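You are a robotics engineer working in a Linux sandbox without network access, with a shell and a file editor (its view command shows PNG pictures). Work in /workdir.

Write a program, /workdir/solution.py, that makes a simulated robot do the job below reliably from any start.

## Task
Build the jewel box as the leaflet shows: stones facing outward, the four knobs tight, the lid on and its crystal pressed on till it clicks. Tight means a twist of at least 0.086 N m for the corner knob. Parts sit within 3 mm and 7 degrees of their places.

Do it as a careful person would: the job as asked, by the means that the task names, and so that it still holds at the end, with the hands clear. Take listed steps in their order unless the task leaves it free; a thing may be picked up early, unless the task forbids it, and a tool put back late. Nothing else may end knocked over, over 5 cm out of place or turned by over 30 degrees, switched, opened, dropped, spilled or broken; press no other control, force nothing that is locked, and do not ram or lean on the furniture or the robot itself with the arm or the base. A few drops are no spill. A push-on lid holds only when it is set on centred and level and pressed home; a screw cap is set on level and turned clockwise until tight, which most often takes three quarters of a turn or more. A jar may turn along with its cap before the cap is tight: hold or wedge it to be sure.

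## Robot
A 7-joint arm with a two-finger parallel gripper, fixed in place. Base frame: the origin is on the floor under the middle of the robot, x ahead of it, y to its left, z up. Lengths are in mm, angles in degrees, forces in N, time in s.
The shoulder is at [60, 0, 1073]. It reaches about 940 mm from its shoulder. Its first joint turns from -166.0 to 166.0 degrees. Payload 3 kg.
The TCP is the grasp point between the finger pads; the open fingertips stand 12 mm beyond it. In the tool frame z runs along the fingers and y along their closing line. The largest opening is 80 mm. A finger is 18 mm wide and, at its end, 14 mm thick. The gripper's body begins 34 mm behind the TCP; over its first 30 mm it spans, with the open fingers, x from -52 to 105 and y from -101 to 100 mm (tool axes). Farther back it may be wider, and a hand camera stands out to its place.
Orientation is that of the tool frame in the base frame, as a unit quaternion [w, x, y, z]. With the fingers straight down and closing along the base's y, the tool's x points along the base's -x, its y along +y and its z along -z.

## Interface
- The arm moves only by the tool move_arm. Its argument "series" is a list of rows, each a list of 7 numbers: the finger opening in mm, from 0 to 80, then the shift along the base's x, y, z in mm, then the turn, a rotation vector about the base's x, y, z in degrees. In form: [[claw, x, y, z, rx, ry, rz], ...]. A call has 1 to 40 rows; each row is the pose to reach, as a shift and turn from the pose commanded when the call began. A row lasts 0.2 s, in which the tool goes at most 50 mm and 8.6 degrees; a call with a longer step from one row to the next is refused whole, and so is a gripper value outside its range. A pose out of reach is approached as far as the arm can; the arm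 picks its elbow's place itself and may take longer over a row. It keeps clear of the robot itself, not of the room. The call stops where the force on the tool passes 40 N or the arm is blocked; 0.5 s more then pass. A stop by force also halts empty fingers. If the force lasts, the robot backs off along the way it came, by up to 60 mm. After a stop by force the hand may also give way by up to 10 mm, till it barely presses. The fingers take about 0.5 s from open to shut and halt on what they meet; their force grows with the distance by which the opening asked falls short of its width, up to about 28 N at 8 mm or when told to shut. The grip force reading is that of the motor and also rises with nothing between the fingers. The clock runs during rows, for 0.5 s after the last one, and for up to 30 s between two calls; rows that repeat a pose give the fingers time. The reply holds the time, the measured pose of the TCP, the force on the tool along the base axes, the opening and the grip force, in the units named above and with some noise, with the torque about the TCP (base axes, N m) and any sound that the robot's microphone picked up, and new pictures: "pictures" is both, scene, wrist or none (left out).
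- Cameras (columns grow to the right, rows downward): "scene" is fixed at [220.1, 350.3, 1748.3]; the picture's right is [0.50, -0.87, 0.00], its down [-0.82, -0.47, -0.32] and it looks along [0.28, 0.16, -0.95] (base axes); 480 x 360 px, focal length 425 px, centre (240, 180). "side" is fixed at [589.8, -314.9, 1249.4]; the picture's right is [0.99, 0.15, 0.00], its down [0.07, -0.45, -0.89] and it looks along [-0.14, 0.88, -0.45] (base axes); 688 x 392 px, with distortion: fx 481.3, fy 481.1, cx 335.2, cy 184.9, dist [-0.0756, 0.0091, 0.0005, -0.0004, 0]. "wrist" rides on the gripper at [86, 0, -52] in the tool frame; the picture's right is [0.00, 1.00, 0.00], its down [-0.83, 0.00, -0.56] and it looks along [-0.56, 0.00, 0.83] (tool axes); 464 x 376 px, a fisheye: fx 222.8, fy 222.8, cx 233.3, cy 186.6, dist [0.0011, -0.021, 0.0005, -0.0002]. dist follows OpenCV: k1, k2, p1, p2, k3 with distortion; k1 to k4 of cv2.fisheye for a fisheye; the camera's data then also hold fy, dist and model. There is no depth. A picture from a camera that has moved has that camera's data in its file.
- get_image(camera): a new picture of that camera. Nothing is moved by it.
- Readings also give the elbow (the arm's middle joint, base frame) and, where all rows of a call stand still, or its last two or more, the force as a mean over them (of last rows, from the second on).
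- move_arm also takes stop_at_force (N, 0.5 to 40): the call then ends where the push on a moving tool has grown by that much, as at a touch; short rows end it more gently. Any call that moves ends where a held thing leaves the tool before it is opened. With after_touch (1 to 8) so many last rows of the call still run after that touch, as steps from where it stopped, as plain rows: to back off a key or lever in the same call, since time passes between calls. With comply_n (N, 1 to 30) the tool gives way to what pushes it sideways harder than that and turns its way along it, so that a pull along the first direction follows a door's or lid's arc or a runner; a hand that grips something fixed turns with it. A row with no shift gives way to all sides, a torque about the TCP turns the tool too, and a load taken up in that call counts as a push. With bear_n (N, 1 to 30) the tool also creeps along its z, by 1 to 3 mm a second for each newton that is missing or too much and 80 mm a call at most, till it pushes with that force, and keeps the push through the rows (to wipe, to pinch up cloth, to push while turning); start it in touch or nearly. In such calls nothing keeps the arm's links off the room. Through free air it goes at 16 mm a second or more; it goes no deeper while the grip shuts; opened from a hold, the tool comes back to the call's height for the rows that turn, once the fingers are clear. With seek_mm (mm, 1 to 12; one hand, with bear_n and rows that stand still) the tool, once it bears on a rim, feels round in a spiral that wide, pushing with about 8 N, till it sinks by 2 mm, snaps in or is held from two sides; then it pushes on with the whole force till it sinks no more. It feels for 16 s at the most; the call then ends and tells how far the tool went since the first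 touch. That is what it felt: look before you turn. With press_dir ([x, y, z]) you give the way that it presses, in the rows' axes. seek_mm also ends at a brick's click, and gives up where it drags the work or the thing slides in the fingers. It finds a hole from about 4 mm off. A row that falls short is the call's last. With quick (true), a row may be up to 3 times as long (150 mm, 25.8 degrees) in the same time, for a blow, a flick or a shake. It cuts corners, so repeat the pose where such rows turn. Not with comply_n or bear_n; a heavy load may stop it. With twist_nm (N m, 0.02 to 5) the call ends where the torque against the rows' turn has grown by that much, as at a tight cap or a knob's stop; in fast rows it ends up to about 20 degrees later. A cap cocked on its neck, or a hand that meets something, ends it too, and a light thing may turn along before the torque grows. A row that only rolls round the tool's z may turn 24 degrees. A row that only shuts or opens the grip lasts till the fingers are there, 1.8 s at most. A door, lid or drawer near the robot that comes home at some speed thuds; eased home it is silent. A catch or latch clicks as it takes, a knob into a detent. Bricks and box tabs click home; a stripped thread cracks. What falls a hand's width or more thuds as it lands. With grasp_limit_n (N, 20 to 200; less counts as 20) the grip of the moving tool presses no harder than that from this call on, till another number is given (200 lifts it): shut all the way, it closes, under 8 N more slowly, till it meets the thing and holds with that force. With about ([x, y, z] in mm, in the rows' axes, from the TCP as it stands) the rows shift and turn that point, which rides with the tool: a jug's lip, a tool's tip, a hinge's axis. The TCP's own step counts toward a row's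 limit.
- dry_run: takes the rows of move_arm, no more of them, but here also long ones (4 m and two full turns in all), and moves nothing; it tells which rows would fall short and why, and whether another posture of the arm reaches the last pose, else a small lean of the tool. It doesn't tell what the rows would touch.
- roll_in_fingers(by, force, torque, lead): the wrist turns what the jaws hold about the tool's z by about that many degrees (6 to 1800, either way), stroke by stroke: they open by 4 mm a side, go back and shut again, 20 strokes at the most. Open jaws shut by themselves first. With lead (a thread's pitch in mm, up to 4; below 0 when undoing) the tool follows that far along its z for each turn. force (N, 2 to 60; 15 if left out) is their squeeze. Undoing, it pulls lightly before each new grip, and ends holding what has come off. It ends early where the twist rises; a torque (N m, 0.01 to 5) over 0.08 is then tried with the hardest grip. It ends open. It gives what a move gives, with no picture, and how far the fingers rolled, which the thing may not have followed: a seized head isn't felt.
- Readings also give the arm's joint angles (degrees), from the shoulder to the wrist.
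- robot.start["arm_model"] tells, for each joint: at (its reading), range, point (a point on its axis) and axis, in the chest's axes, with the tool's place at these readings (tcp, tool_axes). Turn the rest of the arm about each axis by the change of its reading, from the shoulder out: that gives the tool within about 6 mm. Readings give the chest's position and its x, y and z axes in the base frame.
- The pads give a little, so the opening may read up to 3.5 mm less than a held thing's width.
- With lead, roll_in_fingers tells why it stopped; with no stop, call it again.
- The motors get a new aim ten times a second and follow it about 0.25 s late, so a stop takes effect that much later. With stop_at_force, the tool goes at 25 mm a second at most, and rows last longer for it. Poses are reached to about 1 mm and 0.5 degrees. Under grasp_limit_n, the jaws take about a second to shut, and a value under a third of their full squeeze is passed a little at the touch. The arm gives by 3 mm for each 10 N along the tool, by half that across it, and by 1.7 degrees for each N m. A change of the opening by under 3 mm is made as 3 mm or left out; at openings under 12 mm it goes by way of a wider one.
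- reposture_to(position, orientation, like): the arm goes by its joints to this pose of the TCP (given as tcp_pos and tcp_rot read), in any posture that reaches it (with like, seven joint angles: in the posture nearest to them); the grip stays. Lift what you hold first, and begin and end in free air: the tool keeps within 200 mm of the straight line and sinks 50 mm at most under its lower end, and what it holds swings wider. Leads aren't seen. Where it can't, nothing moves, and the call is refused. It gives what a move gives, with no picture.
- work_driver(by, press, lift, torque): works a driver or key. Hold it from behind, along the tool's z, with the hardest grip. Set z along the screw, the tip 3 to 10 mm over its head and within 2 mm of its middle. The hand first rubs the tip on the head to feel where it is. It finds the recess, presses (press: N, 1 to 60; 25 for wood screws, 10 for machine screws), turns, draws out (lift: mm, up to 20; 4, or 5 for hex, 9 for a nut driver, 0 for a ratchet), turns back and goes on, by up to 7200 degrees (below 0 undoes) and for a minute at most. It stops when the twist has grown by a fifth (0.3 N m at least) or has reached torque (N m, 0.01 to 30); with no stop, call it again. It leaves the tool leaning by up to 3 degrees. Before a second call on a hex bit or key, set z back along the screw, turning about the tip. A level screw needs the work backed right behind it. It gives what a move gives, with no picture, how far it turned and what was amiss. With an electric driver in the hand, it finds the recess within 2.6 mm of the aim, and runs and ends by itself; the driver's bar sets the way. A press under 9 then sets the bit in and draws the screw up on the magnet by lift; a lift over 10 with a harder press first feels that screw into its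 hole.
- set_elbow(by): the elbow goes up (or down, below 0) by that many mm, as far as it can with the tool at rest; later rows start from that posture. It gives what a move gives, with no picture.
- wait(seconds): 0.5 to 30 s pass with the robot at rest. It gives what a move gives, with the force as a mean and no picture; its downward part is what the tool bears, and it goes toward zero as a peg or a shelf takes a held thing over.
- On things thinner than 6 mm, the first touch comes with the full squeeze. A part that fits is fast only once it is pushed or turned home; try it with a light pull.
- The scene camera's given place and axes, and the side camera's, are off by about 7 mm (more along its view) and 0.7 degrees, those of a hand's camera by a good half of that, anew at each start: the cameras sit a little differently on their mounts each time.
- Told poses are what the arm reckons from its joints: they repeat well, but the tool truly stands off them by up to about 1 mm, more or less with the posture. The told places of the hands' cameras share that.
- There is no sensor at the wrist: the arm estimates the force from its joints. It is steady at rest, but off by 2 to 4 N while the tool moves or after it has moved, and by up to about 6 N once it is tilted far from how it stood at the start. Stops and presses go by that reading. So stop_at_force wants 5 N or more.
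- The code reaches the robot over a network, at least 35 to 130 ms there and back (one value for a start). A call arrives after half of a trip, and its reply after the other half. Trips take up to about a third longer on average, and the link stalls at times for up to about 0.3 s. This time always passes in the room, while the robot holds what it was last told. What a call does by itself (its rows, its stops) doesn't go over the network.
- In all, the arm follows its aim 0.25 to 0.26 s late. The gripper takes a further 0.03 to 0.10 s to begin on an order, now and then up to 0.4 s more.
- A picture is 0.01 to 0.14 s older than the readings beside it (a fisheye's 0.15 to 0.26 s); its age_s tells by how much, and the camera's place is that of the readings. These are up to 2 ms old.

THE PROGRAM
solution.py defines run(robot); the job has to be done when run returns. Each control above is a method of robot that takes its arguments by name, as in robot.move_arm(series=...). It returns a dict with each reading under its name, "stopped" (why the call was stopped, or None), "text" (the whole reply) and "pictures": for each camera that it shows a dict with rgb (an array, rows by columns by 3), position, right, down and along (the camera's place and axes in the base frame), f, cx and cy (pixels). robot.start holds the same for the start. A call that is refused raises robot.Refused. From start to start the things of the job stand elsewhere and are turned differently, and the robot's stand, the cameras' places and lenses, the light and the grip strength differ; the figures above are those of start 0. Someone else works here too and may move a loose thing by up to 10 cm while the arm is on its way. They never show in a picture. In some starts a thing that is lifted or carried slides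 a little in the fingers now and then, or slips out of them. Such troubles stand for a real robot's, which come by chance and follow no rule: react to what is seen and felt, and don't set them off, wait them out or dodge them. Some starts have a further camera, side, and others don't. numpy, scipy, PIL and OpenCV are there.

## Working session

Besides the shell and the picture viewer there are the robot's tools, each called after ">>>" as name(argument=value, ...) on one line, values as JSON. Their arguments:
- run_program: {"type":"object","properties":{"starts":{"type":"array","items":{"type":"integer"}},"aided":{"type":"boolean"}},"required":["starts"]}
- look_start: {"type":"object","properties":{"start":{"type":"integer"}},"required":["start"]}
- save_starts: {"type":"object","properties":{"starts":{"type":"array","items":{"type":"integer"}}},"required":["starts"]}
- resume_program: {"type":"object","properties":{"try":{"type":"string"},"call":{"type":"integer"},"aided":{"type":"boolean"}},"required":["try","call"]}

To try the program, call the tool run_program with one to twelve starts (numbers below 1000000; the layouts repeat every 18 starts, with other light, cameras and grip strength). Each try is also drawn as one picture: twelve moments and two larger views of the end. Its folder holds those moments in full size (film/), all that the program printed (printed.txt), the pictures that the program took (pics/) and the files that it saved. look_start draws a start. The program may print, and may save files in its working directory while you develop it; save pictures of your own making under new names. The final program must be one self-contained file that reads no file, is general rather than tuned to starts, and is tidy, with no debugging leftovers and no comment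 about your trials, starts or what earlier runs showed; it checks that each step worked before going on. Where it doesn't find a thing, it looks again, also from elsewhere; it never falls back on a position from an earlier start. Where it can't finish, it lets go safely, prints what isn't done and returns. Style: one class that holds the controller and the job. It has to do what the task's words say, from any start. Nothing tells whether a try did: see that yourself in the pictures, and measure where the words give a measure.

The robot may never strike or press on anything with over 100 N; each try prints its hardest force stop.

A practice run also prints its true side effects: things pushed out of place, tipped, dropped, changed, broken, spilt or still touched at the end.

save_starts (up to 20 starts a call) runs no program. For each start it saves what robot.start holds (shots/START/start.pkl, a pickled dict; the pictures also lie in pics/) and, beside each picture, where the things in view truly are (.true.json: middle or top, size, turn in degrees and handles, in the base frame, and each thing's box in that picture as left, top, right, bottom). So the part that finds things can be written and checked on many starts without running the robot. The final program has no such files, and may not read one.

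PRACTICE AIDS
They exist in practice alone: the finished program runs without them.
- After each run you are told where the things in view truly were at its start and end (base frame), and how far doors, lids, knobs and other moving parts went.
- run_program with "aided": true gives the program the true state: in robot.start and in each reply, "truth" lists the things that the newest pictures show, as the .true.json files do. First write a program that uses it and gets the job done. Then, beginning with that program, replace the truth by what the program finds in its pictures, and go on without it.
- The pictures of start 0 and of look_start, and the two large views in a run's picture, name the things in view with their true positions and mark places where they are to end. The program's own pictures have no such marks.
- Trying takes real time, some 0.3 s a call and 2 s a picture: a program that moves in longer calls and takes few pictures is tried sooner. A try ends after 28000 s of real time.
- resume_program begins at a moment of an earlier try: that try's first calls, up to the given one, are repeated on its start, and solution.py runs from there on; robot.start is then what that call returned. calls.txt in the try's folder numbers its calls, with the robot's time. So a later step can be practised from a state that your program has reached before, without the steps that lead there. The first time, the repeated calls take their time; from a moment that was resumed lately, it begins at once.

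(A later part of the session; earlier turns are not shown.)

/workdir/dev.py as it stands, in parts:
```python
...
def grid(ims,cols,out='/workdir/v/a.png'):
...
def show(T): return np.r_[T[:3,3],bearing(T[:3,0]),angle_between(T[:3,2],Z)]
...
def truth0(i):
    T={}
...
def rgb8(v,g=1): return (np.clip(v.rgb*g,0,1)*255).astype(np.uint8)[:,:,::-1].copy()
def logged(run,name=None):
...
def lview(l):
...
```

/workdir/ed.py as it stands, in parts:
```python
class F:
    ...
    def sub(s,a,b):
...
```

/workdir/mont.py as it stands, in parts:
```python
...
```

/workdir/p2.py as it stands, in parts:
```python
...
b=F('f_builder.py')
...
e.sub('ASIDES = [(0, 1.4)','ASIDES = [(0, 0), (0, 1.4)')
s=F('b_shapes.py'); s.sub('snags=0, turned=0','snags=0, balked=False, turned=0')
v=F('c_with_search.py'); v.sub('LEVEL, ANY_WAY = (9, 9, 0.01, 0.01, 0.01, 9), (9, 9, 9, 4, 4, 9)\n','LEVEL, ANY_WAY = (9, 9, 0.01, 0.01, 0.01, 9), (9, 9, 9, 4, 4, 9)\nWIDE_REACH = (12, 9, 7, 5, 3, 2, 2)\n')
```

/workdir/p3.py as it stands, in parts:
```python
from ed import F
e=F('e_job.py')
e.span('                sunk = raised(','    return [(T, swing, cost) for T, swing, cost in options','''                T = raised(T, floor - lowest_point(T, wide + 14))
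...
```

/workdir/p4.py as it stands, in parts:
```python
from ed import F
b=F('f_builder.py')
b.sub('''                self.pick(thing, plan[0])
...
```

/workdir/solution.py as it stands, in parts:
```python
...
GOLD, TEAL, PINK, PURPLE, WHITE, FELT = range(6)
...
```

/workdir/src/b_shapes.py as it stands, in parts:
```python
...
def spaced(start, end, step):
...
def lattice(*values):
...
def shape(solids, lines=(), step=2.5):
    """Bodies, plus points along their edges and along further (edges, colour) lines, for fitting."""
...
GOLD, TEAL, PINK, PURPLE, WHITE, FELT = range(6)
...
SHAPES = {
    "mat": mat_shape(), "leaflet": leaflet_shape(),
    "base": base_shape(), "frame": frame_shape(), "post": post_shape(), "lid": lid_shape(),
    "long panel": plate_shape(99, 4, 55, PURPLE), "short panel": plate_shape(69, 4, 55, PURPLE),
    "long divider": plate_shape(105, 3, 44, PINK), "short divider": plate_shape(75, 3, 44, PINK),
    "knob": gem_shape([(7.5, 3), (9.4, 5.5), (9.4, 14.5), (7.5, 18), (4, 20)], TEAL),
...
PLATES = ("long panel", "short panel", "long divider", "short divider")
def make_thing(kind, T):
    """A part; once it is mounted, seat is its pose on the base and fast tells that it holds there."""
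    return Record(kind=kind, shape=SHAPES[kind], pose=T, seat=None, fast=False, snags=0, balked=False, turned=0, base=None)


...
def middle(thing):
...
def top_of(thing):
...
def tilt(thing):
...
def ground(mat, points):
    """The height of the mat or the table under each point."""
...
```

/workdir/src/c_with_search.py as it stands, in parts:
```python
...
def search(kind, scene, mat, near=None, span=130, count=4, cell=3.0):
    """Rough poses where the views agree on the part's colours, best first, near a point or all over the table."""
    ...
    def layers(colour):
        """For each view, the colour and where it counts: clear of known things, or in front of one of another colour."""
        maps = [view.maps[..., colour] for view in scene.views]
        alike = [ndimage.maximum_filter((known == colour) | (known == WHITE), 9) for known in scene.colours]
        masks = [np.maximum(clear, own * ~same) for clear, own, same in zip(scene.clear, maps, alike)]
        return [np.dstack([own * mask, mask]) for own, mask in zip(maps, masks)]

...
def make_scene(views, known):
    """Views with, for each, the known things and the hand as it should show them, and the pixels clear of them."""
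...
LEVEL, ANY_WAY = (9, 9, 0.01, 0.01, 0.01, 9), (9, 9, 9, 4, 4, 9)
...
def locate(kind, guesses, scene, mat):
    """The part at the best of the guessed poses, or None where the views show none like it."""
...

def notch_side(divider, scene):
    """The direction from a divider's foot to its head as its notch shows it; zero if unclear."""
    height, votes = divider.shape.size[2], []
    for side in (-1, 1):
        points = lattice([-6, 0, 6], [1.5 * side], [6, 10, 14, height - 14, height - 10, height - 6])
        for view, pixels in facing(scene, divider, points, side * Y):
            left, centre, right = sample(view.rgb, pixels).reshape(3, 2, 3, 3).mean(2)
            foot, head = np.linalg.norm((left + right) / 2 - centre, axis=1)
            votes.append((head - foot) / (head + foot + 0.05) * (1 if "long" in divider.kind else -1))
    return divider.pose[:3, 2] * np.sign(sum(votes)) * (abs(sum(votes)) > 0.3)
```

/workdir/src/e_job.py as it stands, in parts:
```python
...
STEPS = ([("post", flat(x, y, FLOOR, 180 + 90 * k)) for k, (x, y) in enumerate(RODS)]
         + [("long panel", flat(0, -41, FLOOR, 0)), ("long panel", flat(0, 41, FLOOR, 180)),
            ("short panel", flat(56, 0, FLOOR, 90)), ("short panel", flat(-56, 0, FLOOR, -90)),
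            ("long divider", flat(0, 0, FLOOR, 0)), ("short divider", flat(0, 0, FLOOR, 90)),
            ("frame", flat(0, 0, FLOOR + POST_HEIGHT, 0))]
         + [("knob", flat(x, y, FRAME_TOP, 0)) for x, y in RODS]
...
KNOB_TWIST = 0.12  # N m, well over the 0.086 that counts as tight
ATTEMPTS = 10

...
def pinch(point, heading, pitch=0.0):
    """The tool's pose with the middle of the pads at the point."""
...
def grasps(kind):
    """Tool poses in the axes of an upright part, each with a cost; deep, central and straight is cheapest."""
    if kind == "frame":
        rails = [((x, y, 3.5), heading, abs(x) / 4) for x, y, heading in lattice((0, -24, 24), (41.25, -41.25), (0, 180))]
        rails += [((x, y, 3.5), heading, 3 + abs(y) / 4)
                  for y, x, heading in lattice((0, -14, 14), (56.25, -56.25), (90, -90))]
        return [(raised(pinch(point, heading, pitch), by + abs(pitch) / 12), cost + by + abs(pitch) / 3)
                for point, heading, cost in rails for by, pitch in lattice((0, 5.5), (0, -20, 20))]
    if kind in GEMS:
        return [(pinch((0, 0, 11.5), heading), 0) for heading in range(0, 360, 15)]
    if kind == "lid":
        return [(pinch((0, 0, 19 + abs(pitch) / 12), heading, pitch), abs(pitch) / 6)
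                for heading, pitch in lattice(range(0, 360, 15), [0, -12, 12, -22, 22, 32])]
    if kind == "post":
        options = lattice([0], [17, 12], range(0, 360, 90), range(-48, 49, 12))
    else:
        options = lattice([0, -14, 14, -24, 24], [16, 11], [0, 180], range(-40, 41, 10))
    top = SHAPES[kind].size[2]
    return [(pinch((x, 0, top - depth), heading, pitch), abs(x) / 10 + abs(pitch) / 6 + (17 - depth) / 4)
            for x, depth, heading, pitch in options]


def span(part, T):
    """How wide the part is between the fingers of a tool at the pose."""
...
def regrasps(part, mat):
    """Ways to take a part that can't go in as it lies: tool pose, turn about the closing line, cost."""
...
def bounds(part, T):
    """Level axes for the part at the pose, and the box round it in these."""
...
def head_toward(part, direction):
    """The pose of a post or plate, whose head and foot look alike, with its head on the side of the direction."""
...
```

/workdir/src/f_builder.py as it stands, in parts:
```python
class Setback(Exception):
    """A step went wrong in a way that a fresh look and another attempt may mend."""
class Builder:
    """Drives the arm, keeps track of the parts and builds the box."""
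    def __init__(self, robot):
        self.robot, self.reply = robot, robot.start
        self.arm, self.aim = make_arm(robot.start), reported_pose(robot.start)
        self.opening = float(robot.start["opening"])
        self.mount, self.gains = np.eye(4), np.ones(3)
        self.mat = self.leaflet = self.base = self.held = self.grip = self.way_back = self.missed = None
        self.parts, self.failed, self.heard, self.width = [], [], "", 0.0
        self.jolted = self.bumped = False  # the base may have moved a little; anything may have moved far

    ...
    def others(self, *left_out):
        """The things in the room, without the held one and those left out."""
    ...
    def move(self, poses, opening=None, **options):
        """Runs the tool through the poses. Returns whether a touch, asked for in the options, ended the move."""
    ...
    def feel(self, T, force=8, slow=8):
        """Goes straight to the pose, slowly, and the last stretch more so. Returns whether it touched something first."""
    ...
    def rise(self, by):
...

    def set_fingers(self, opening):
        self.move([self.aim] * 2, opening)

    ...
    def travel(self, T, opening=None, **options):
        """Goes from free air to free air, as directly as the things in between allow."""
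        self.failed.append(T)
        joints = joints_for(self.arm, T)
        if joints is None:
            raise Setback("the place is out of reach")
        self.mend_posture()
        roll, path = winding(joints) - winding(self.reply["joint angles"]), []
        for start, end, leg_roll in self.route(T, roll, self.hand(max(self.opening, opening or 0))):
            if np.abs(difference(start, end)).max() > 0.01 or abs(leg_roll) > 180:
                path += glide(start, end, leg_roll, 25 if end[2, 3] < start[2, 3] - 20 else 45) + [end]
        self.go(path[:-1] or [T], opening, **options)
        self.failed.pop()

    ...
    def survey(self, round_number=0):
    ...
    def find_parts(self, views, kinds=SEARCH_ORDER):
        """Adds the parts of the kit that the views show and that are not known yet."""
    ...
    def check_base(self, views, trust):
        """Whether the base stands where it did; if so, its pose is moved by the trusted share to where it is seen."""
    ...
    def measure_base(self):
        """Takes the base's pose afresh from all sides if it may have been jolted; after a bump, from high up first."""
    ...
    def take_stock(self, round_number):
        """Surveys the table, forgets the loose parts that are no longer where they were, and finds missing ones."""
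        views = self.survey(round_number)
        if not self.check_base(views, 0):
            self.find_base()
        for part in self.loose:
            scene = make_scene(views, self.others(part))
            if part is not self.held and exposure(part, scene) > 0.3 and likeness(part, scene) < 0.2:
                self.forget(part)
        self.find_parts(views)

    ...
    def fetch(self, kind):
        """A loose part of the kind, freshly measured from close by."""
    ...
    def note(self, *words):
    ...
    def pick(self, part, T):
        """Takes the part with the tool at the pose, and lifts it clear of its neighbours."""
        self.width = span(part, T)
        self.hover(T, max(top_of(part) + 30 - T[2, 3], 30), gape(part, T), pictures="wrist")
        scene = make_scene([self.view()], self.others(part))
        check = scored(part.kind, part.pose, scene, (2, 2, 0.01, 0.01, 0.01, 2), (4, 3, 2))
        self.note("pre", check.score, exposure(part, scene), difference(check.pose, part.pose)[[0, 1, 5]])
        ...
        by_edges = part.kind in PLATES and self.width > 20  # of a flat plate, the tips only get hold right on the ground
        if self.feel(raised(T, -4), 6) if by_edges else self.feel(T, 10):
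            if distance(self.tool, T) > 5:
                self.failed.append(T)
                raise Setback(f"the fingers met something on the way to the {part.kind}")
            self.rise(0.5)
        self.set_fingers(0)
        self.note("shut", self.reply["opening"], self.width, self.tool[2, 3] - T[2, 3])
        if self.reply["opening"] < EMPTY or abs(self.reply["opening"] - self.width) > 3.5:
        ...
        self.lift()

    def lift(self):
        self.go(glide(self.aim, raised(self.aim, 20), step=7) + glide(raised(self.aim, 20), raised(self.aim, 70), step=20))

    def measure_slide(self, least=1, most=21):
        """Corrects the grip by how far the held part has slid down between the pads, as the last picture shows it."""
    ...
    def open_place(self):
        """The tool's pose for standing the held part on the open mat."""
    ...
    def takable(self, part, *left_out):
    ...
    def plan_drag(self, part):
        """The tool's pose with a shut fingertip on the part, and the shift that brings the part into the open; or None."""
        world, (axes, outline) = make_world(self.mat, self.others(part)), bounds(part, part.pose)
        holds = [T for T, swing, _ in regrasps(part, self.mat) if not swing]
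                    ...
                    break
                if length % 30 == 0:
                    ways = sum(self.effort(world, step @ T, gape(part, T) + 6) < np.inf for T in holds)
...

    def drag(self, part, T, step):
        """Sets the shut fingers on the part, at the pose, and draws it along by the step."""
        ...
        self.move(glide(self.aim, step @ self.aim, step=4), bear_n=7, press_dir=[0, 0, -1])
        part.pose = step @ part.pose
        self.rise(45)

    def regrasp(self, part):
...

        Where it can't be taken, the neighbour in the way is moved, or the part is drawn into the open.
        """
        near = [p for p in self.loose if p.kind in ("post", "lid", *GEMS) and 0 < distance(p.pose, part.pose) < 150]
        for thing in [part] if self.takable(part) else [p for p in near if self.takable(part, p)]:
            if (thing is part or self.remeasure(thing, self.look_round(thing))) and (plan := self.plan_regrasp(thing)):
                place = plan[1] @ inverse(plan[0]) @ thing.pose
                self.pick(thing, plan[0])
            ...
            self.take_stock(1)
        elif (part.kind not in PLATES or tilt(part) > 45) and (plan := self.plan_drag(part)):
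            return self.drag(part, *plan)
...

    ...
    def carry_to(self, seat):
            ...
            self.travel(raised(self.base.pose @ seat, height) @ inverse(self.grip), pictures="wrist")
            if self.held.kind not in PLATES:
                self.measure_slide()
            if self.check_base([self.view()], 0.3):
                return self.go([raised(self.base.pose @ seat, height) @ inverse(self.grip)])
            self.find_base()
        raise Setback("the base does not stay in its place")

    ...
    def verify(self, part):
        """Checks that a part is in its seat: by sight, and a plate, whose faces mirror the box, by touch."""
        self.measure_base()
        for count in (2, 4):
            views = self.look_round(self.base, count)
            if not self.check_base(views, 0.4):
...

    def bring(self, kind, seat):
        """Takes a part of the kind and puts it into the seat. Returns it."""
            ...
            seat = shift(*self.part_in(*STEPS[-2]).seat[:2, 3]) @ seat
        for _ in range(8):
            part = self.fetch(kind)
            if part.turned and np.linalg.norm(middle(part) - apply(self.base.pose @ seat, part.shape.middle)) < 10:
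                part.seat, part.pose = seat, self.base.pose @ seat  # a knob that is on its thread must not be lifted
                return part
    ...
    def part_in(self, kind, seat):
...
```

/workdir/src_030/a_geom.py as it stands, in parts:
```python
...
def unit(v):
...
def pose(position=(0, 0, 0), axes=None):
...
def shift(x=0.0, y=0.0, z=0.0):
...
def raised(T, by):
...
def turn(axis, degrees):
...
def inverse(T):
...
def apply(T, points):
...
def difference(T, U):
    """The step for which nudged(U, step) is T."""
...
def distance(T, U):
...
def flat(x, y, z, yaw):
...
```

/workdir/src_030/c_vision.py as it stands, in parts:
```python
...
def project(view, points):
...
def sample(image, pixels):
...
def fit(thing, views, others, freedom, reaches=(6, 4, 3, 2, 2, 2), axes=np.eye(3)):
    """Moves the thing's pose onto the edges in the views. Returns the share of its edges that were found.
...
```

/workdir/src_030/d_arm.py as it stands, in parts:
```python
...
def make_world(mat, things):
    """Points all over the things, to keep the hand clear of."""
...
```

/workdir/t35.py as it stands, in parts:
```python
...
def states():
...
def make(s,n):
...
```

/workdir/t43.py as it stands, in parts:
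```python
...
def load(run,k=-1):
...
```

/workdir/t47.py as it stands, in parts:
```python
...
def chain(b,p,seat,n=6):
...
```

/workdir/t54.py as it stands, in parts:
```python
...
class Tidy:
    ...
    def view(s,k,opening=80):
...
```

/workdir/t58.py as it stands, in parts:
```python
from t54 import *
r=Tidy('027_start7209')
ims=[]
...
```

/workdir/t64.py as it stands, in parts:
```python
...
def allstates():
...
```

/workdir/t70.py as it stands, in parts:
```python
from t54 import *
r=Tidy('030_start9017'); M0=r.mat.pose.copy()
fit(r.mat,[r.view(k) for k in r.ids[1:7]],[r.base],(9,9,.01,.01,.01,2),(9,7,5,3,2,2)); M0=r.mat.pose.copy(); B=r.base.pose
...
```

```bash
cd /workdir && cat > t72.py <<'E'
from t54 import *
import glob
ims=[]
def row_end(view):
    line=project(view,apply(view.tool,lattice([-70,20],[0],[-8]))); steps=np.arange(0,np.linalg.norm(line[1]-line[0])); line=line[0]+steps[:,None]*unit(line[1]-line[0])
    prof=np.max([sample(view.maps,line+(dx,0))[:,PINK] for dx in (-2,-1,0,1,2)],axis=0)
    k=np.flatnonzero(np.convolve(prof,np.ones(5)/5,'valid')>.5); return line[k[0]] if len(k) else line[-1]
for run in ('027_start7209','030_start9006','030_start9015','030_start9017'):
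    r=Tidy(run)
    for k in r.ids:
        if not 200<k<420: continue
        v=r.view(k,3)
        c=project(v,apply(v.tool,[(0,0,0),(0,5,5),(0,-5,5)])); 
        if sample(v.maps,c)[0,PINK]>.6 and sample(v.maps,c)[1:,PINK].max()<.3 and sample(v.raw,c)[1:].max()<.3:
            e=row_end(v); print(run,k,e.round())
            im=rgb8(v,1.3)[90:376,170:300].copy(); cv2.circle(im,(int(e[0])-170+8,int(e[1])-90),2,(0,255,0),-1); cv2.putText(im,'%s %d'%(run[-4:],k),(2,12),0,.4,(0,255,255)); ims.append(im)
a=cv2.imread('v/a.png'); grid(ims,14,'v/b.png')
E
python t72.py; python mont.py v/c.png 1 1 v/a.png v/b.png
```

```text
027_start7209 254 [231. 344.]
027_start7209 277 [231. 300.]
027_start7209 416 [231. 312.]
030_start9006 226 [234. 344.]
030_start9006 264 [234. 316.]
030_start9006 272 [235. 309.]
030_start9006 396 [234. 311.]
030_start9015 297 [230. 345.]
030_start9015 320 [230. 345.]
030_start9015 343 [230. 345.]
030_start9017 284 [229. 338.]
```

View /workdir/v/c.png

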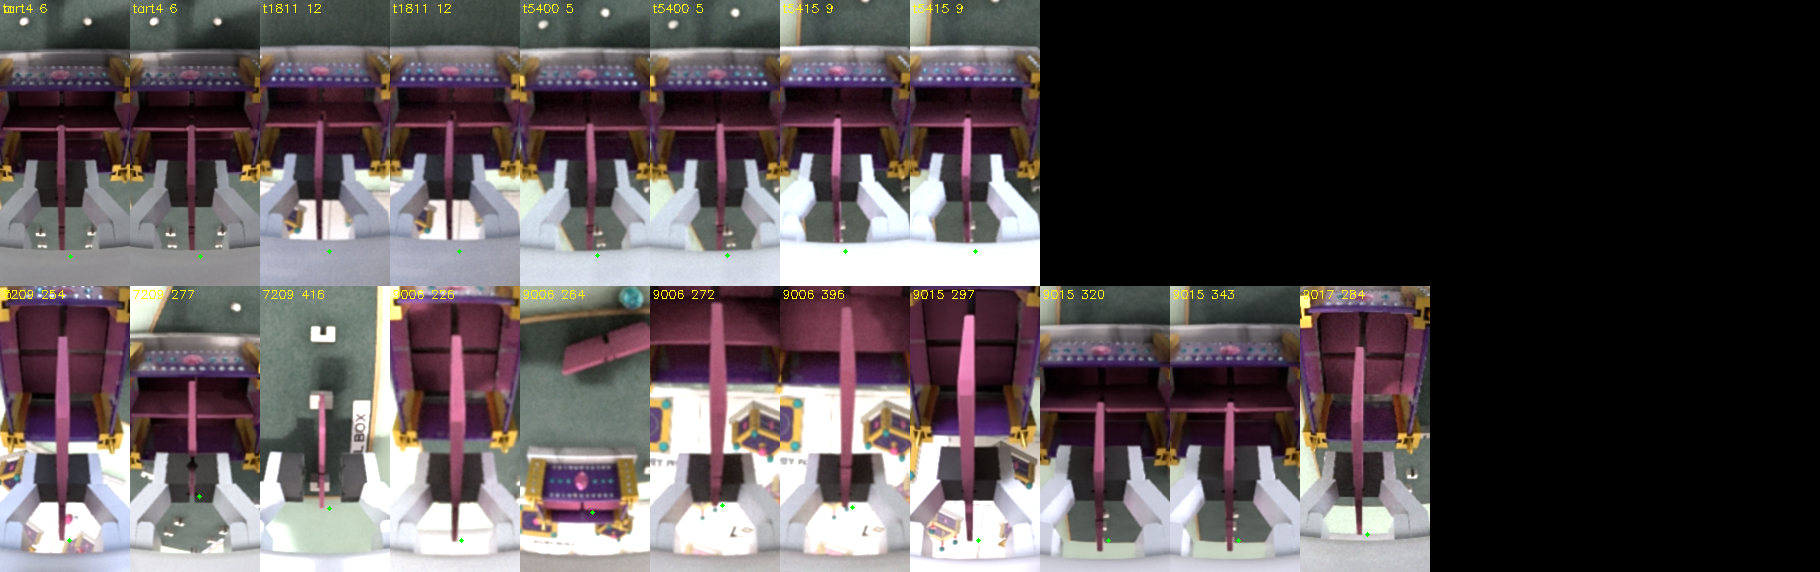

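```bash
cd /workdir && cat t64.py | head -50; cat ed.py; python - <<'E'
from ed import F
f=F('c_with_search.py')
f.sub('''def notch_side(divider, scene):''','''def strip_length(view, tool):
    """How many pixels a held divider, which the camera sees edge-on, reaches out on the far side of the fingers."""
    line = spaced(*project(view, apply(tool, [(0, 0, -8), (-70, 0, -8)])), 1)
    pink = np.max([sample(view.maps, line + (x, 0))[:, PINK] for x in range(-2, 3)], axis=0)
    return np.argmax(np.r_[ndimage.uniform_filter1d(pink, 7), 0] < 0.3)


def notch_side(divider, scene):''')
E
cat > t73.py <<'E'
from t54 import *
H=[h for h in pickle.load(open('held_plates.pkl','rb')) if h['kind']=='short divider'][::2]
out=[]
for h in H:
    v=lview(h); T=[T for k,T,held in h['things'] if held][0]
    ends=project(v,apply(T,[(37.5,0,44),(-37.5,0,44)])); e=ends[:,1].max()-project(v,apply(v.tool,(0,0,-8)))[1]
    out.append((round(e),int(strip_length(v,v.tool))))
print(sorted(out))
for run,ids in (('027_start7209',(277,)),('030_start9006',(250,272,396)),('030_start9015',(320,343))):
    r=Tidy(run); print(run,[(k,strip_length(v:=r.view(k,3),v.tool)) for k in ids])
E
python t73.py
```

```text
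from t48 import *
def flatplate(kind,at,yaw,face,mat):
    T=flat(*at[:2],0,yaw)@turn(X,90*face)@shift(*-SHAPES[kind].middle); pts=apply(T,SHAPES[kind].points); g=ground(mat,pts)
    return raised(T,g.max()-pts[:,2].min()),np.ptp(g)
def chain2(b,p,seat,n=7):
    out=[]
    for _ in range(n):
        if tilt(p)<20 and b.plan_install(p,b.base.pose@seat): return out+['I%.0f'%b.w[1]]
        plan=b.plan_regrasp(p) if b.takable(p) else None
        if not plan:
            near=[q for q in b.loose if q.kind in ("post","lid",*GEMS) and 0<distance(q.pose,p.pose)<150]
            bl=[] if b.takable(p) else [q for q in near if b.takable(p,q) and b.plan_regrasp(q)]
            if bl: b.forget(bl[0]); out.append('N'); continue
            b.doubt_leaflet(p); plan=b.plan_drag(p) if tilt(p)>45 else None
            if not plan: return out+['X']
            out.append('D%.0f(%.0f)'%(b.w[1],np.linalg.norm(plan[1][:3,3]))); p.pose=plan[1]@p.pose; continue
        T,U=plan; w=span(p,T); p.pose=rested(p.kind,U@inverse(T)@p.pose,b.mat)
        if tilt(p)>160 and 'panel' in p.kind: p.pose=head_toward(p,Z)
        state='rack' if tilt(p)<20 and any(distance(p.pose,r)<3 for r in racks_for(p.kind,b.mat)) else 'RACK2' if tilt(p)<20 and any(distance(p.pose,r)<18 for k in PLATES for r in racks_for(k,b.mat)) else 'up' if tilt(p)<20 else 'end' if abs(p.pose[2,0])>.7 else 'flat'
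        out.append('R%.0f(w%.0f %.0f>%.0f %s)'%(b.w[1],w,*b.w[3],state))
    return out+['X']
def allstates():
    D={}
    for f in sorted(glob.glob('runs/02[24]*/states.pkl')):
        n=int(f.split('start')[1].split('/')[0])%18
        for s in pickle.load(open(f,'rb')): D[n,s['step']]=s
    return D
if __name__=='__main__':
    D=allstates(); seed=int(sys.argv[1]); N=int(sys.argv[2]); fails=0; t0=time.time(); ims=[]
    if seed==0:
        for n,at,yaw in ((0,(350,696),130+90),(0,(402,654),130.5),(7,(169,794),118.7)):
            b=make(D[n,7],n); p=[q for q in b.loose if q.kind=='short panel'][0]
            if at[0]==350:
                from t54 import Tidy
                r=Tidy('027_start7200'); V=[r.view(k) for k in (221,222,224)]; sc=make_scene(V,[]); p.pose=locate('short panel',search('short panel',sc,r.mat,near=V[0].tool[:3,3],count=2),sc,r.mat).pose
            else: p.pose,_=flatplate(p.kind,at,yaw,1,b.mat)
            ims.append(topview(b,sc=.7)); t=time.time(); print(chain2(b,p,STEPS[7][1]),time.time()-t)
        grid(ims,2); sys.exit()
    for trial in ([int(x) for x in sys.argv[3].split(',')] if len(sys.argv)>3 else range(N)):
        rng=np.random.default_rng(seed*1000+trial)
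        keys=[k for k in sorted(D) if STEPS[k[1]][0] in PLATES]; n,step=keys[rng.integers(len(keys))]; kind,seat=STEPS[step]
        b=make(D[n,step],n); c=[q for q in b.loose if q.kind==kind]
        p=min(c,key=lambda p:distance(p.pose,b.base.pose)); old=middle(p)
        tree=cKDTree(make_world(b.mat,b.others(p)).cloud)
        for _ in range(500):
            at=old+(b.base.pose[:3,3]-old)*rng.random()**2+np.r_[rng.normal(0,25,2),0]
            p.pose,step_=flatplate(kind,at,rng.uniform(0,360),rng.choice([1,-1]),b.mat)
            if step_>0 or (np.abs(apply(inverse(b.base.pose),middle(p))[:2])<(71,56)).all(): continue
            axes,outline=bounds(p,p.pose)
            if clearance(make_world(b.mat,b.others(p)),raised(axes,1.5),outline)>0.3: break
class F:
    def __init__(s,p): s.p='/workdir/src/'+p; s.s=open(s.p).read()
    def sub(s,a,b):
        assert s.s.count(a)==1,(s.s.count(a),a); s.s=s.s.replace(a,b); s.w()
    def span(s,a,b,new):
        i=s.s.index(a); j=s.s.index(b,i) if b else len(s.s); s.s=s.s[:i]+new+s.s[j:]; s.w()
    def w(s): open(s.p,'w').write(s.s)
[(7, 9), (7, 9), (8, 10), (8, 10), (8, 11), (9, 9), (9, 9), (9, 10), (9, 10), (9, 11), (9, 11), (9, 11), (10, 12), (10, 14), (48, 40), (49, 41), (49, 41), (49, 41), (50, 41), (51, 42), (51, 43), (52, 44), (52, 44), (53, 45), (54, 45), (54, 46), (54, 46), (55, 43), (55, 46), (55, 47), (55, 47), (55, 48), (56, 46), (56, 47), (57, 49)]
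027_start7209 [(277, np.int64(0))]
030_start9006 [(250, np.int64(0)), (272, np.int64(6)), (396, np.int64(8))]
030_start9015 [(320, np.int64(47)), (343, np.int64(47))]
```

```bash
cd /workdir && python - <<'E'
from ed import F
f=F('c_with_search.py')
f.sub('apply(tool, [(0, 0, -8), (-70, 0, -8)])','apply(tool, [(8, 0, -8), (-70, 0, -8)])')
f.sub('"""How many pixels a held divider, which the camera sees edge-on, reaches out on the far side of the fingers."""','"""How many pixels a held divider, which the camera sees edge-on, reaches from the fingers away from it."""')
f=F('b_shapes.py')
f.sub('''    return Record(kind=kind, shape=SHAPES[kind], pose=T, seat=None, fast=False, snags=0, balked=False, turned=0, base=None)''',
'''    return Record(kind=kind, shape=SHAPES[kind], pose=T, seat=None, fast=False, base=None,
                  snags=0, misses=0, balked=False, turned=0)''')
f=F('e_job.py')
f.sub('''    return [(pinch((x, 0, top - depth), heading, pitch), abs(x) / 10 + abs(pitch) / 6 + (17 - depth) / 4)
            for x, depth, heading, pitch in options]''','''    return [(pinch((x, 0, top - depth), heading, pitch),
             abs(x) / 10 + abs(pitch) / 6 + (17 - depth) / 4 + (kind == "short divider" and (x > 0) != (heading > 0)))
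            for x, depth, heading, pitch in options]''')
f.sub('ATTEMPTS = 10','ATTEMPTS = 14')
f=F('f_builder.py')
f.sub('''self.parts, self.failed, self.heard, self.width = [], [], "", 0.0''','''self.parts, self.failed, self.heard, self.width, self.strip = [], [], "", 0.0, 0''')
f.sub('''    def set_fingers(self, opening):
        self.move([self.aim] * 2, opening)''','''    def set_fingers(self, opening, **options):
        self.move([self.aim] * 2, opening, **options)''')
f.sub('''        if self.feel(raised(T, -4), 6) if by_edges else self.feel(T, 10):
            if distance(self.tool, T) > 5:
                self.failed.append(T)
                raise Setback(f"the fingers met something on the way to the {part.kind}")
            self.rise(0.5)
        self.set_fingers(0)
''','''        if self.feel(raised(T, -4), 6) if by_edges else self.feel(T, 10):
            if distance(self.tool, T) > 5:
                self.miss(part, T, "met something on the way to")
            self.rise(0.5)
        self.set_fingers(0)
''')
f.sub('''            self.failed.append(T)
            raise Setback(f"the fingers did not close properly on the {part.kind}")
''','''            self.miss(part, T, "did not close properly on")
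        if part.kind == "short divider":
            self.move([self.aim], pictures="wrist")
            self.strip = strip_length(self.view(), self.tool)
''')
f.sub('''    def set_fingers(self, opening, **options):
        self.move([self.aim] * 2, opening, **options)''','''    def set_fingers(self, opening):
        self.move([self.aim] * 2, opening)''')
f.sub('''    def lift(self):
''','''    def miss(self, part, T, how):
        self.failed.append(T)
        part.misses += 1
        raise Setback(f"the fingers {how} the {part.kind}")

    def lift(self):
''')
f.sub('''            if self.held.kind not in PLATES:
                self.measure_slide()
''','''            if self.held.kind not in PLATES:
                self.measure_slide()
            elif self.held.kind == "short divider" and strip_length(self.view(), self.tool) < self.strip - 6:
                self.way_back = self.open_place()  # it is held off centre, so it hangs askew and would tip the long one
                raise Setback("the short divider has slid in the fingers")
''')
f.span('''        world, (axes, outline) = make_world(self.mat, self.others(part)), bounds(part, part.pose)''','''                if length % 30 == 0:''',
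'''        world, footprint = make_world(self.mat, self.others(part)), cKDTree(apply(part.pose, part.shape.cloud)[:, :2])
        floor, heights = ground(self.mat, middle(part)), world.cloud[:, 2]
        beside = world.cloud[(heights > floor + 2) & (heights < top_of(part) + 5), :2]
        beside = beside[np.abs(footprint.query(beside)[0] - 53) < 47]  # not what it rests on, nor what is far off
        holds = [T for T, swing, _ in regrasps(part, self.mat) if not swing]
        holds, steps = holds[::len(holds) // 40 | 1], []
        for way in range(0, 360, 30):
            for length in range(10, 91, 10):
                step = turn(Z, way) @ shift(x=length) @ turn(Z, -way)
                blocked = (footprint.query(beside - step[:2, 3])[0] < 4.5).any()
                if blocked or ground(self.mat, apply(step, middle(part))) != floor:
                    break
''')
f.sub('''        part.pose = step @ part.pose
        self.rise(45)
''','''        part.pose, part.misses, self.bumped = step @ part.pose, 0, True
        self.rise(45)
''')
f.sub('''        Where it can't be taken, the neighbour in the way is moved, or the part is drawn into the open.
        """
''','''        Where it can't be taken, the neighbour in the way is moved, or the part is drawn into the open.
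        """
        draggable = part.kind not in PLATES or tilt(part) > 45
        if draggable and part.misses > 1 and (plan := self.plan_drag(part)):
            return self.drag(part, *plan)
''')
f.sub('''        elif (part.kind not in PLATES or tilt(part) > 45) and (plan := self.plan_drag(part)):''','''        elif draggable and (plan := self.plan_drag(part)):''')
f.sub('''        views = self.survey(round_number)
        if not self.check_base(views, 0):''','''        views = self.survey(round_number)
        seen = make_thing("mat", self.mat.pose)
        edges = fit(seen, views, self.others(), (15, 15, 0.01, 0.01, 0.01, 2), (30, 24, 18, 12, 8, 6, 4, 3, 3))
        self.note("mat", edges, difference(seen.pose, self.mat.pose))
        if edges > 0.45 and distance(seen.pose, self.mat.pose) > 4:
            self.mat.pose = seen.pose
        if not self.check_base(views, 0):''')
f.sub('''        for _ in range(8):
            part = self.fetch(kind)
''','''        for _ in range(8):
            self.measure_base()
            part = self.fetch(kind)
''')
f.sub('''        self.measure_base()
        part = self.part_in(kind, seat) or self.bring(kind, seat)
''','''        self.measure_base()
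        part = self.part_in(kind, seat) or self.bring(kind, seat)
''')
E
cat t48.py | head -30; python t73.py | tail -4
python - <<'E'
from dev import *
for G,c in sorted(grasps('short divider'),key=lambda o:o[1]):
    p=apply(inverse(G),(0,0,44))
    if abs(abs(p[0])-22)<3 and abs(p[2]+11.5)<1.5: print(p,round(c,2))
E
```

```text
from t47 import *
def allstates():
    D={}
    for f in sorted(glob.glob('runs/01[6789]*/states.pkl')):
        n=int(f.split('start')[1].split('/')[0])%18
        if '1813' in f: continue
        for s in pickle.load(open(f,'rb')): D[n,s['step']]=s
    return D
if __name__=='__main__':
    D=allstates(); seed=int(sys.argv[1]); N=int(sys.argv[2]); kinds=sys.argv[3].split(','); fails=0; t0=time.time(); ims=[]
    for trial in ([int(x) for x in sys.argv[4].split(',')] if len(sys.argv)>4 else range(N)):
        rng=np.random.default_rng(seed*1000+trial)
        kind=str(rng.choice(kinds)); keys=[k for k in sorted(D) if STEPS[k[1]][0]==kind]; n,step=keys[rng.integers(len(keys))]
        b=make(D[n,step],n); c=[q for q in b.loose if q.kind==kind]
        if not c: continue
        p=c[rng.integers(len(c))]; seat=STEPS[step][1]; old=middle(p)
        tree=cKDTree(make_world(b.mat,b.others(p)).cloud); drop=rng.random()<.6
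        for _ in range(300):
            at=old+(b.base.pose[:3,3]-old)*rng.random()*drop+np.r_[rng.normal(0,35 if drop else 50,2),0]
            lean=float(rng.choice({'post':[0,90,90,90],'lid':[0],'frame':[0]}.get(kind,[0,90,90,118]))) if drop else (0 if tilt(p)<20 else 90)
            T=flat(*at,rng.uniform(0,360))@turn(Y,lean)@shift(*-SHAPES[kind].middle)
            pts=apply(T,p.shape.points); g=ground(b.mat,pts)
            if np.ptp(g)>0: continue
            p.pose=raised(T,g[0]-pts[:,2].min()); q=apply(inverse(b.leaflet.pose),middle(p))
            if q[2]<0 and abs(q[0])<225 or apply(inverse(b.mat.pose),middle(p))[1]<-200: continue
            if (np.abs(apply(inverse(b.base.pose),middle(p))[:2])<(71,56)).all(): continue
            if tree.query(apply(p.pose,p.shape.cloud))[0].min()>4: break
        else: continue
        P=p.pose; t=time.time(); r=chain(b,p,seat); t=time.time()-t
        if r[-1]=='X' or t>40 or len(sys.argv)>4:
[(7, 16), (7, 18), (8, 19), (8, 19), (8, 20), (9, 18), (9, 18), (9, 19), (9, 20), (9, 20), (9, 20), (9, 21), (10, 22), (10, 24), (48, 48), (49, 49), (49, 49), (49, 49), (50, 50), (51, 51), (51, 52), (52, 53), (52, 53), (53, 54), (54, 54), (54, 55), (54, 55), (55, 52), (55, 56), (55, 56), (55, 57), (55, 57), (56, 56), (56, 57), (57, 59)]
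027_start7209 [(277, np.int64(8))]
030_start9006 [(250, np.int64(0)), (272, np.int64(15)), (396, np.int64(17))]
030_start9015 [(320, np.int64(57)), (343, np.int64(57))]
[-24.    0.  -12.5] 2.65
[-24.    0.  -12.5] 2.65
[ 24.   -0.  -12.5] 3.65
[ 24.    0.  -12.5] 3.65
[-21.73   0.   -11.5 ] 5.57
[-21.73   0.   -11.5 ] 5.57
[ 21.73  -0.   -11.5 ] 6.57
[ 21.73   0.   -11.5 ] 6.57
```

```bash
cd /workdir && cat t47.py | head -40; cat > t74.py <<'E'
from t64 import *
from t54 import Tidy
D=allstates(); print([k for k in D if k[0]==4][:5])
b=make(D[4,3],4)
r=Tidy('030_start9004'); th=[make_thing('base',r.base.pose)]+[make_thing(k,r.base.pose@s) for k,s in STEPS[:3]]
lid=make_thing('lid',flat(173,405,748,-48)); V=[r.view(k) for k in (179,180,181)]; fit(lid,V,th,LEVEL); th.append(lid)
sc=make_scene(V,th); f=locate('post',search('post',sc,r.mat,np.array([200,400,760]),count=2),sc,r.mat)
print(show(b.base.pose),show(r.base.pose),[show(p.pose) for p in b.loose if p.kind=='lid'],show(lid.pose))
p=[q for q in b.loose if q.kind=='post'][0]
for flip in (1,-1):
    b=make(D[4,3],4); p=[q for q in b.loose if q.kind=='post'][0]
    p.pose=head_toward(f,flip*f.pose[:3,2]); print(middle(p),tilt(p),b.takable(p)); t=time.time(); print(chain(b,p,STEPS[3][1]),time.time()-t)
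E
timeout 300 python t74.py
```

```text
from t43 import *
def chain(b,p,seat,n=6):
    out=[]
    for _ in range(n):
        if tilt(p)<20 and b.plan_install(p,b.base.pose@seat): return out+['I%.0f'%b.w[1]]
        plan=b.plan_regrasp(p)
        if not plan:
            near=[q for q in b.loose if q.kind in ("post","lid",*GEMS) and 0<distance(q.pose,p.pose)<150]
            bl=[] if b.takable(p) else [q for q in near if b.takable(p,q) and b.plan_regrasp(q)]
            if bl: b.forget(bl[0]); out.append('N'); continue
            b.doubt_leaflet(p); plan=b.plan_drag(p)
            if not plan: return out+['X']
            out.append('D%.0f(%.0f)'%(b.w[1],np.linalg.norm(plan[1][:3,3]))); p.pose=plan[1]@p.pose; continue
        out.append('R%.0f(%s)'%(b.w[1],b.w[4])); T,U=plan
        g=globals().get('squared'); P=g(p,T) if g else p.pose
        P=U@inverse(T)@P
        if p.kind in GEMS:
            lean=angle_between(P[:3,2],Z); c=apply(P,p.shape.middle); rest=min((0,90,118,180),key=lambda r:abs(r-lean)) if lean>35 else 0
            P=flat(*c,bearing(P[:3,2]))@turn(Y,rest)@shift(*-p.shape.middle); P=raised(P,b.mat.pose[2,3]-apply(P,p.shape.points)[:,2].min())
        else: P=rested(p.kind,P,b.mat)
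        p.pose=P
        if p.kind=='post' and tilt(p)>160: p.pose=head_toward(p,Z)
    return out+['X']
if __name__=='__main__':
  for run in ('019_start1805','019_start1808','019_start1809','019_start1813'):
    b,s=load(run); kind,seat=STEPS[s['step']]; p=[p for p in b.loose if p.kind==kind][0]
    t=time.time(); print(run,chain(b,p,seat),'%.1f'%(time.time()-t),flush=True)
[(4, 0), (4, 1), (4, 2), (4, 3), (4, 4)]
[288.58 463.06 747.31  42.73   0.14] [288.31 461.44 747.63  42.96   0.25] [array([172.05, 406.5 , 747.31, -48.21,   0.  ])] [172.71 405.19 748.   -48.47   0.  ]
[200.06 401.44 767.32] 90.3394788092027 True
['R34(15)', 'R8(0)', 'I1'] 3.903693437576294
[200.06 401.44 767.32] 89.66052119079731 True
['R41(16)', 'R8(0)', 'I1'] 3.6903183460235596
```

```bash
cd /workdir && cat > t75.py <<'E'
from dev import *
class R: pass
for run in sys.argv[1:]:
    L=logged(run); S=pickle.load(open(glob.glob(f'runs/{run}*/states.pkl')[0],'rb'))[0]
    V=[lview(dict(l,mount=S['mount'],gains=S['gains'])) for l in L[:6]]; del L
    b=Builder.__new__(Builder); b.mat=make_thing('mat',S['mat']); b.leaflet=make_thing('leaflet',S['leaflet']); b.held=None
    b.base=b.mat.base=make_thing('base',S['parts'][0][1]); b.parts=[b.base]
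    t=time.time(); b.find_parts(V); old=[make_thing(k,T) for k,T,*_ in S['parts']]
    bad=[(p.kind,middle(p).round(),round(p.score,2)) for p in b.parts if not any(o.kind==p.kind and np.linalg.norm(middle(o)-middle(p))<8 for o in old)]
    seen=make_thing('mat',b.mat.pose); e=fit(seen,V,b.others(),(15,15,.01,.01,.01,2),(30,24,18,12,8,6,4,3,3))
    # ghosts: with one part of each kind unknown-and-absent we cannot test; test instead what a search for one more finds
    sc=make_scene(V,b.others()); gh=[(k,round(g.score,2),middle(g).round()) for k in ('post','knob','crystal','short panel','short divider') if (g:=locate(k,search(k,sc,b.mat,count=3),sc,b.mat))]
    print(run,len(b.parts),len(old),bad,'mat %.2f'%e,difference(seen.pose,b.mat.pose)[[0,1,5]],'ghosts',gh,round(time.time()-t),flush=True)
E
(timeout 400 python t75.py 024_start5400 022_start3607 022_start3613 024_start5417 > v/g1.txt 2>&1 &) ; timeout 400 python t75.py 022_start3605 022_start3609 024_start5404 024_start5411; cat v/g1.txt; nproc
```

```text
022_start3605 18 18 [('knob', array([432., 483., 750.]), 0.54)] mat 0.66 [-0.02  0.01 -0.  ] ghosts [('post', 0.27, array([498., 283., 757.]))] 35
022_start3609 18 18 [] mat 0.69 [ 0.19 -0.17  0.  ] ghosts [('post', 0.38, array([668., 313., 755.])), ('crystal', 0.29, array([284., 688., 772.])), ('short panel', 0.42, array([727., 467., 777.]))] 36
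024_start5404 18 18 [] mat 0.62 [ 0.43 -0.63  0.02] ghosts [('crystal', 0.45, array([ 96., 740., 776.]))] 35
024_start5411 18 18 [] mat 0.56 [ 0.26 -0.14  0.01] ghosts [('post', 0.33, array([636., 213., 757.])), ('crystal', 0.35, array([161., 653., 773.])), ('short panel', 0.45, array([624., 389., 783.]))] 37
024_start5400 18 18 [] mat 0.62 [ 0.17 -0.1   0.  ] ghosts [('crystal', 0.32, array([316., 800., 774.]))] 36
022_start3607 18 18 [('post', array([610., 256., 762.]), 0.53)] mat 0.62 [-0.01 -0.02  0.01] ghosts [('post', 0.44, array([551., 454., 750.]))] 30
022_start3613 18 18 [('post', array([271., 728., 758.]), 0.56)] mat 0.60 [-0.25  0.24  0.02] ghosts [('post', 0.3, array([264., 740., 765.])), ('crystal', 0.39, array([106., 774., 772.])), ('short panel', 0.32, array([544., 562., 767.]))] 36
024_start5417 18 18 [] mat 0.56 [ 0.51 -0.55 -0.  ] ghosts [('post', 0.37, array([605., 291., 757.])), ('crystal', 0.36, array([142., 738., 772.]))] 37
2
```

```bash
cd /workdir && sed 's#/workdir/src/#/workdir/src_030/#' dev.py > dev30.py && sed 's/from dev import/from dev30 import/' t75.py > t75b.py && (timeout 400 python t75b.py 022_start3607 022_start3613 > v/g1.txt 2>&1 &) ; timeout 400 python t75b.py 022_start3605 022_start3609; sleep 3; cat v/g1.txt; python - <<'E'
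from dev import *
for run,k in (('022_start3605','knob'),('022_start3607','post'),('022_start3613','post')):
    S=pickle.load(open(f'runs/{run}/states.pkl','rb'))[0]; print(run,[middle(make_thing(a,T)).round() for a,T,*_ in S['parts'] if a==k]); print('   ',[t['centre'] for t in truth0(int(run[-4:])%18) if k in t['name']])
E
```

```text
022_start3605 18 18 [('knob', array([432., 483., 750.]), 0.54)] mat 0.66 [-0.02  0.01 -0.  ] ghosts [('post', 0.27, array([498., 283., 757.]))] 32
022_start3609 18 18 [] mat 0.69 [ 0.19 -0.17  0.  ] ghosts [('post', 0.38, array([653., 289., 750.])), ('short panel', 0.27, array([509., -21., 741.]))] 25
022_start3607 18 18 [] mat 0.62 [-0.01 -0.02  0.01] ghosts [('post', 0.44, array([551., 454., 750.]))] 25
022_start3613 18 18 [] mat 0.60 [-0.25  0.24  0.02] ghosts [('post', 0.3, array([466., 362., 751.]))] 27
022_start3605 [array([477., 180., 761.]), array([365., 128., 757.]), array([532., 377., 750.]), array([494., 359., 758.])]
    [[479.0, 179.0, 758.0], [432.0, 484.0, 750.0], [366.0, 128.0, 758.0]]
022_start3607 [array([517., 559., 775.]), array([667., 504., 749.]), array([191., 643., 775.]), array([615., 254., 755.])]
    [[516.0, 560.0, 776.0], [603.0, 261.0, 768.0], [191.0, 644.0, 776.0], [667.0, 505.0, 750.0]]
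022_start3613 [array([403., 609., 747.]), array([276., 713., 767.]), array([152., 527., 775.]), array([277., 403., 775.])]
    [[153.0, 526.0, 776.0], [403.0, 608.0, 750.0], [276.0, 712.0, 768.0], [278.0, 402.0, 776.0]]
```

```bash
cd /workdir && python - <<'E'
from ed import F
f=F('c_with_search.py')
f.sub('''        """For each view, the colour and where it counts: clear of known things, or in front of one of another colour."""
''','''        """For each view, the colour and where it counts: clear of known things; gold and teal also in front of others."""
''')
f.sub('''own * ~same) for clear, own, same in zip(scene.clear, maps, alike)]''','''own * ~same * (colour in (GOLD, TEAL)))
                 for clear, own, same in zip(scene.clear, maps, alike)]''')
E
(timeout 400 python t75.py 024_start5411 > v/g1.txt 2>&1 &) ; timeout 200 python t69.py; cat fin.py; sleep 15; cat v/g1.txt; python fin.py; awk 'length>125' solution.py; python -m pyflakes solution.py 2>&1 | head
```

```text
[172.71 405.19 748.   -48.47   0.  ]
179 [200.82 402.08 770.  ] 90 -> [200.06 401.44 767.32] 90 45 0.76
203 [198.59 400.07 770.  ] 90 -> [200.25 401.21 767.67] 90 45 0.74
182 [201.96 399.94 770.  ] 90 -> [200.52 401.64 767.53] 90 45 0.74
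182 [518.17 313.27 754.  ] 90 -> [511.74 317.69 753.91] 86 -51 0.56
182 [538.25 290.98 754.  ] 90 -> [531.61 289.85 758.  ] 90 -50 0.60
191 [199.95 402.17 770.  ] 90 -> [200.29 401.46 767.8 ] 90 45 0.76
191 [439.23 347.15 770.  ] 90 -> [446.1  343.62 762.56] 93 35 0.50
191 [414.93 329.3  770.  ] 90 -> [422.87 322.18 758.  ] 90 42 0.46
207 [198.59 400.07 770.  ] 90 -> [199.93 401.44 767.27] 90 45 0.79
import glob,re
s=''.join(open(f).read() for f in sorted(glob.glob('/workdir/src/*.py')))
s=s.replace('''    def note(self, *words):
        pass

''','')
s=''.join(l for l in s.splitlines(True) if not l.strip().startswith('self.note('))
s=s.rstrip()+'\n\n\ndef run(robot):\n    Builder(robot).build()\n'
assert 'note' not in s.replace('notes',''), [l for l in s.splitlines() if 'note' in l]
open('/workdir/solution.py','w').write(s)
python3.13: No module named pyflakes
```

```bash
cd /workdir && sleep 10; cat v/g1.txt; python -c "
import solution; print('ok')"; cp solution.py final_031.py; rm -rf src_031; cp -r src src_031
```

```text
024_start5411 18 18 [] mat 0.56 [ 0.26 -0.14  0.01] ghosts [('post', 0.33, array([636., 213., 757.]))] 30
ok
```

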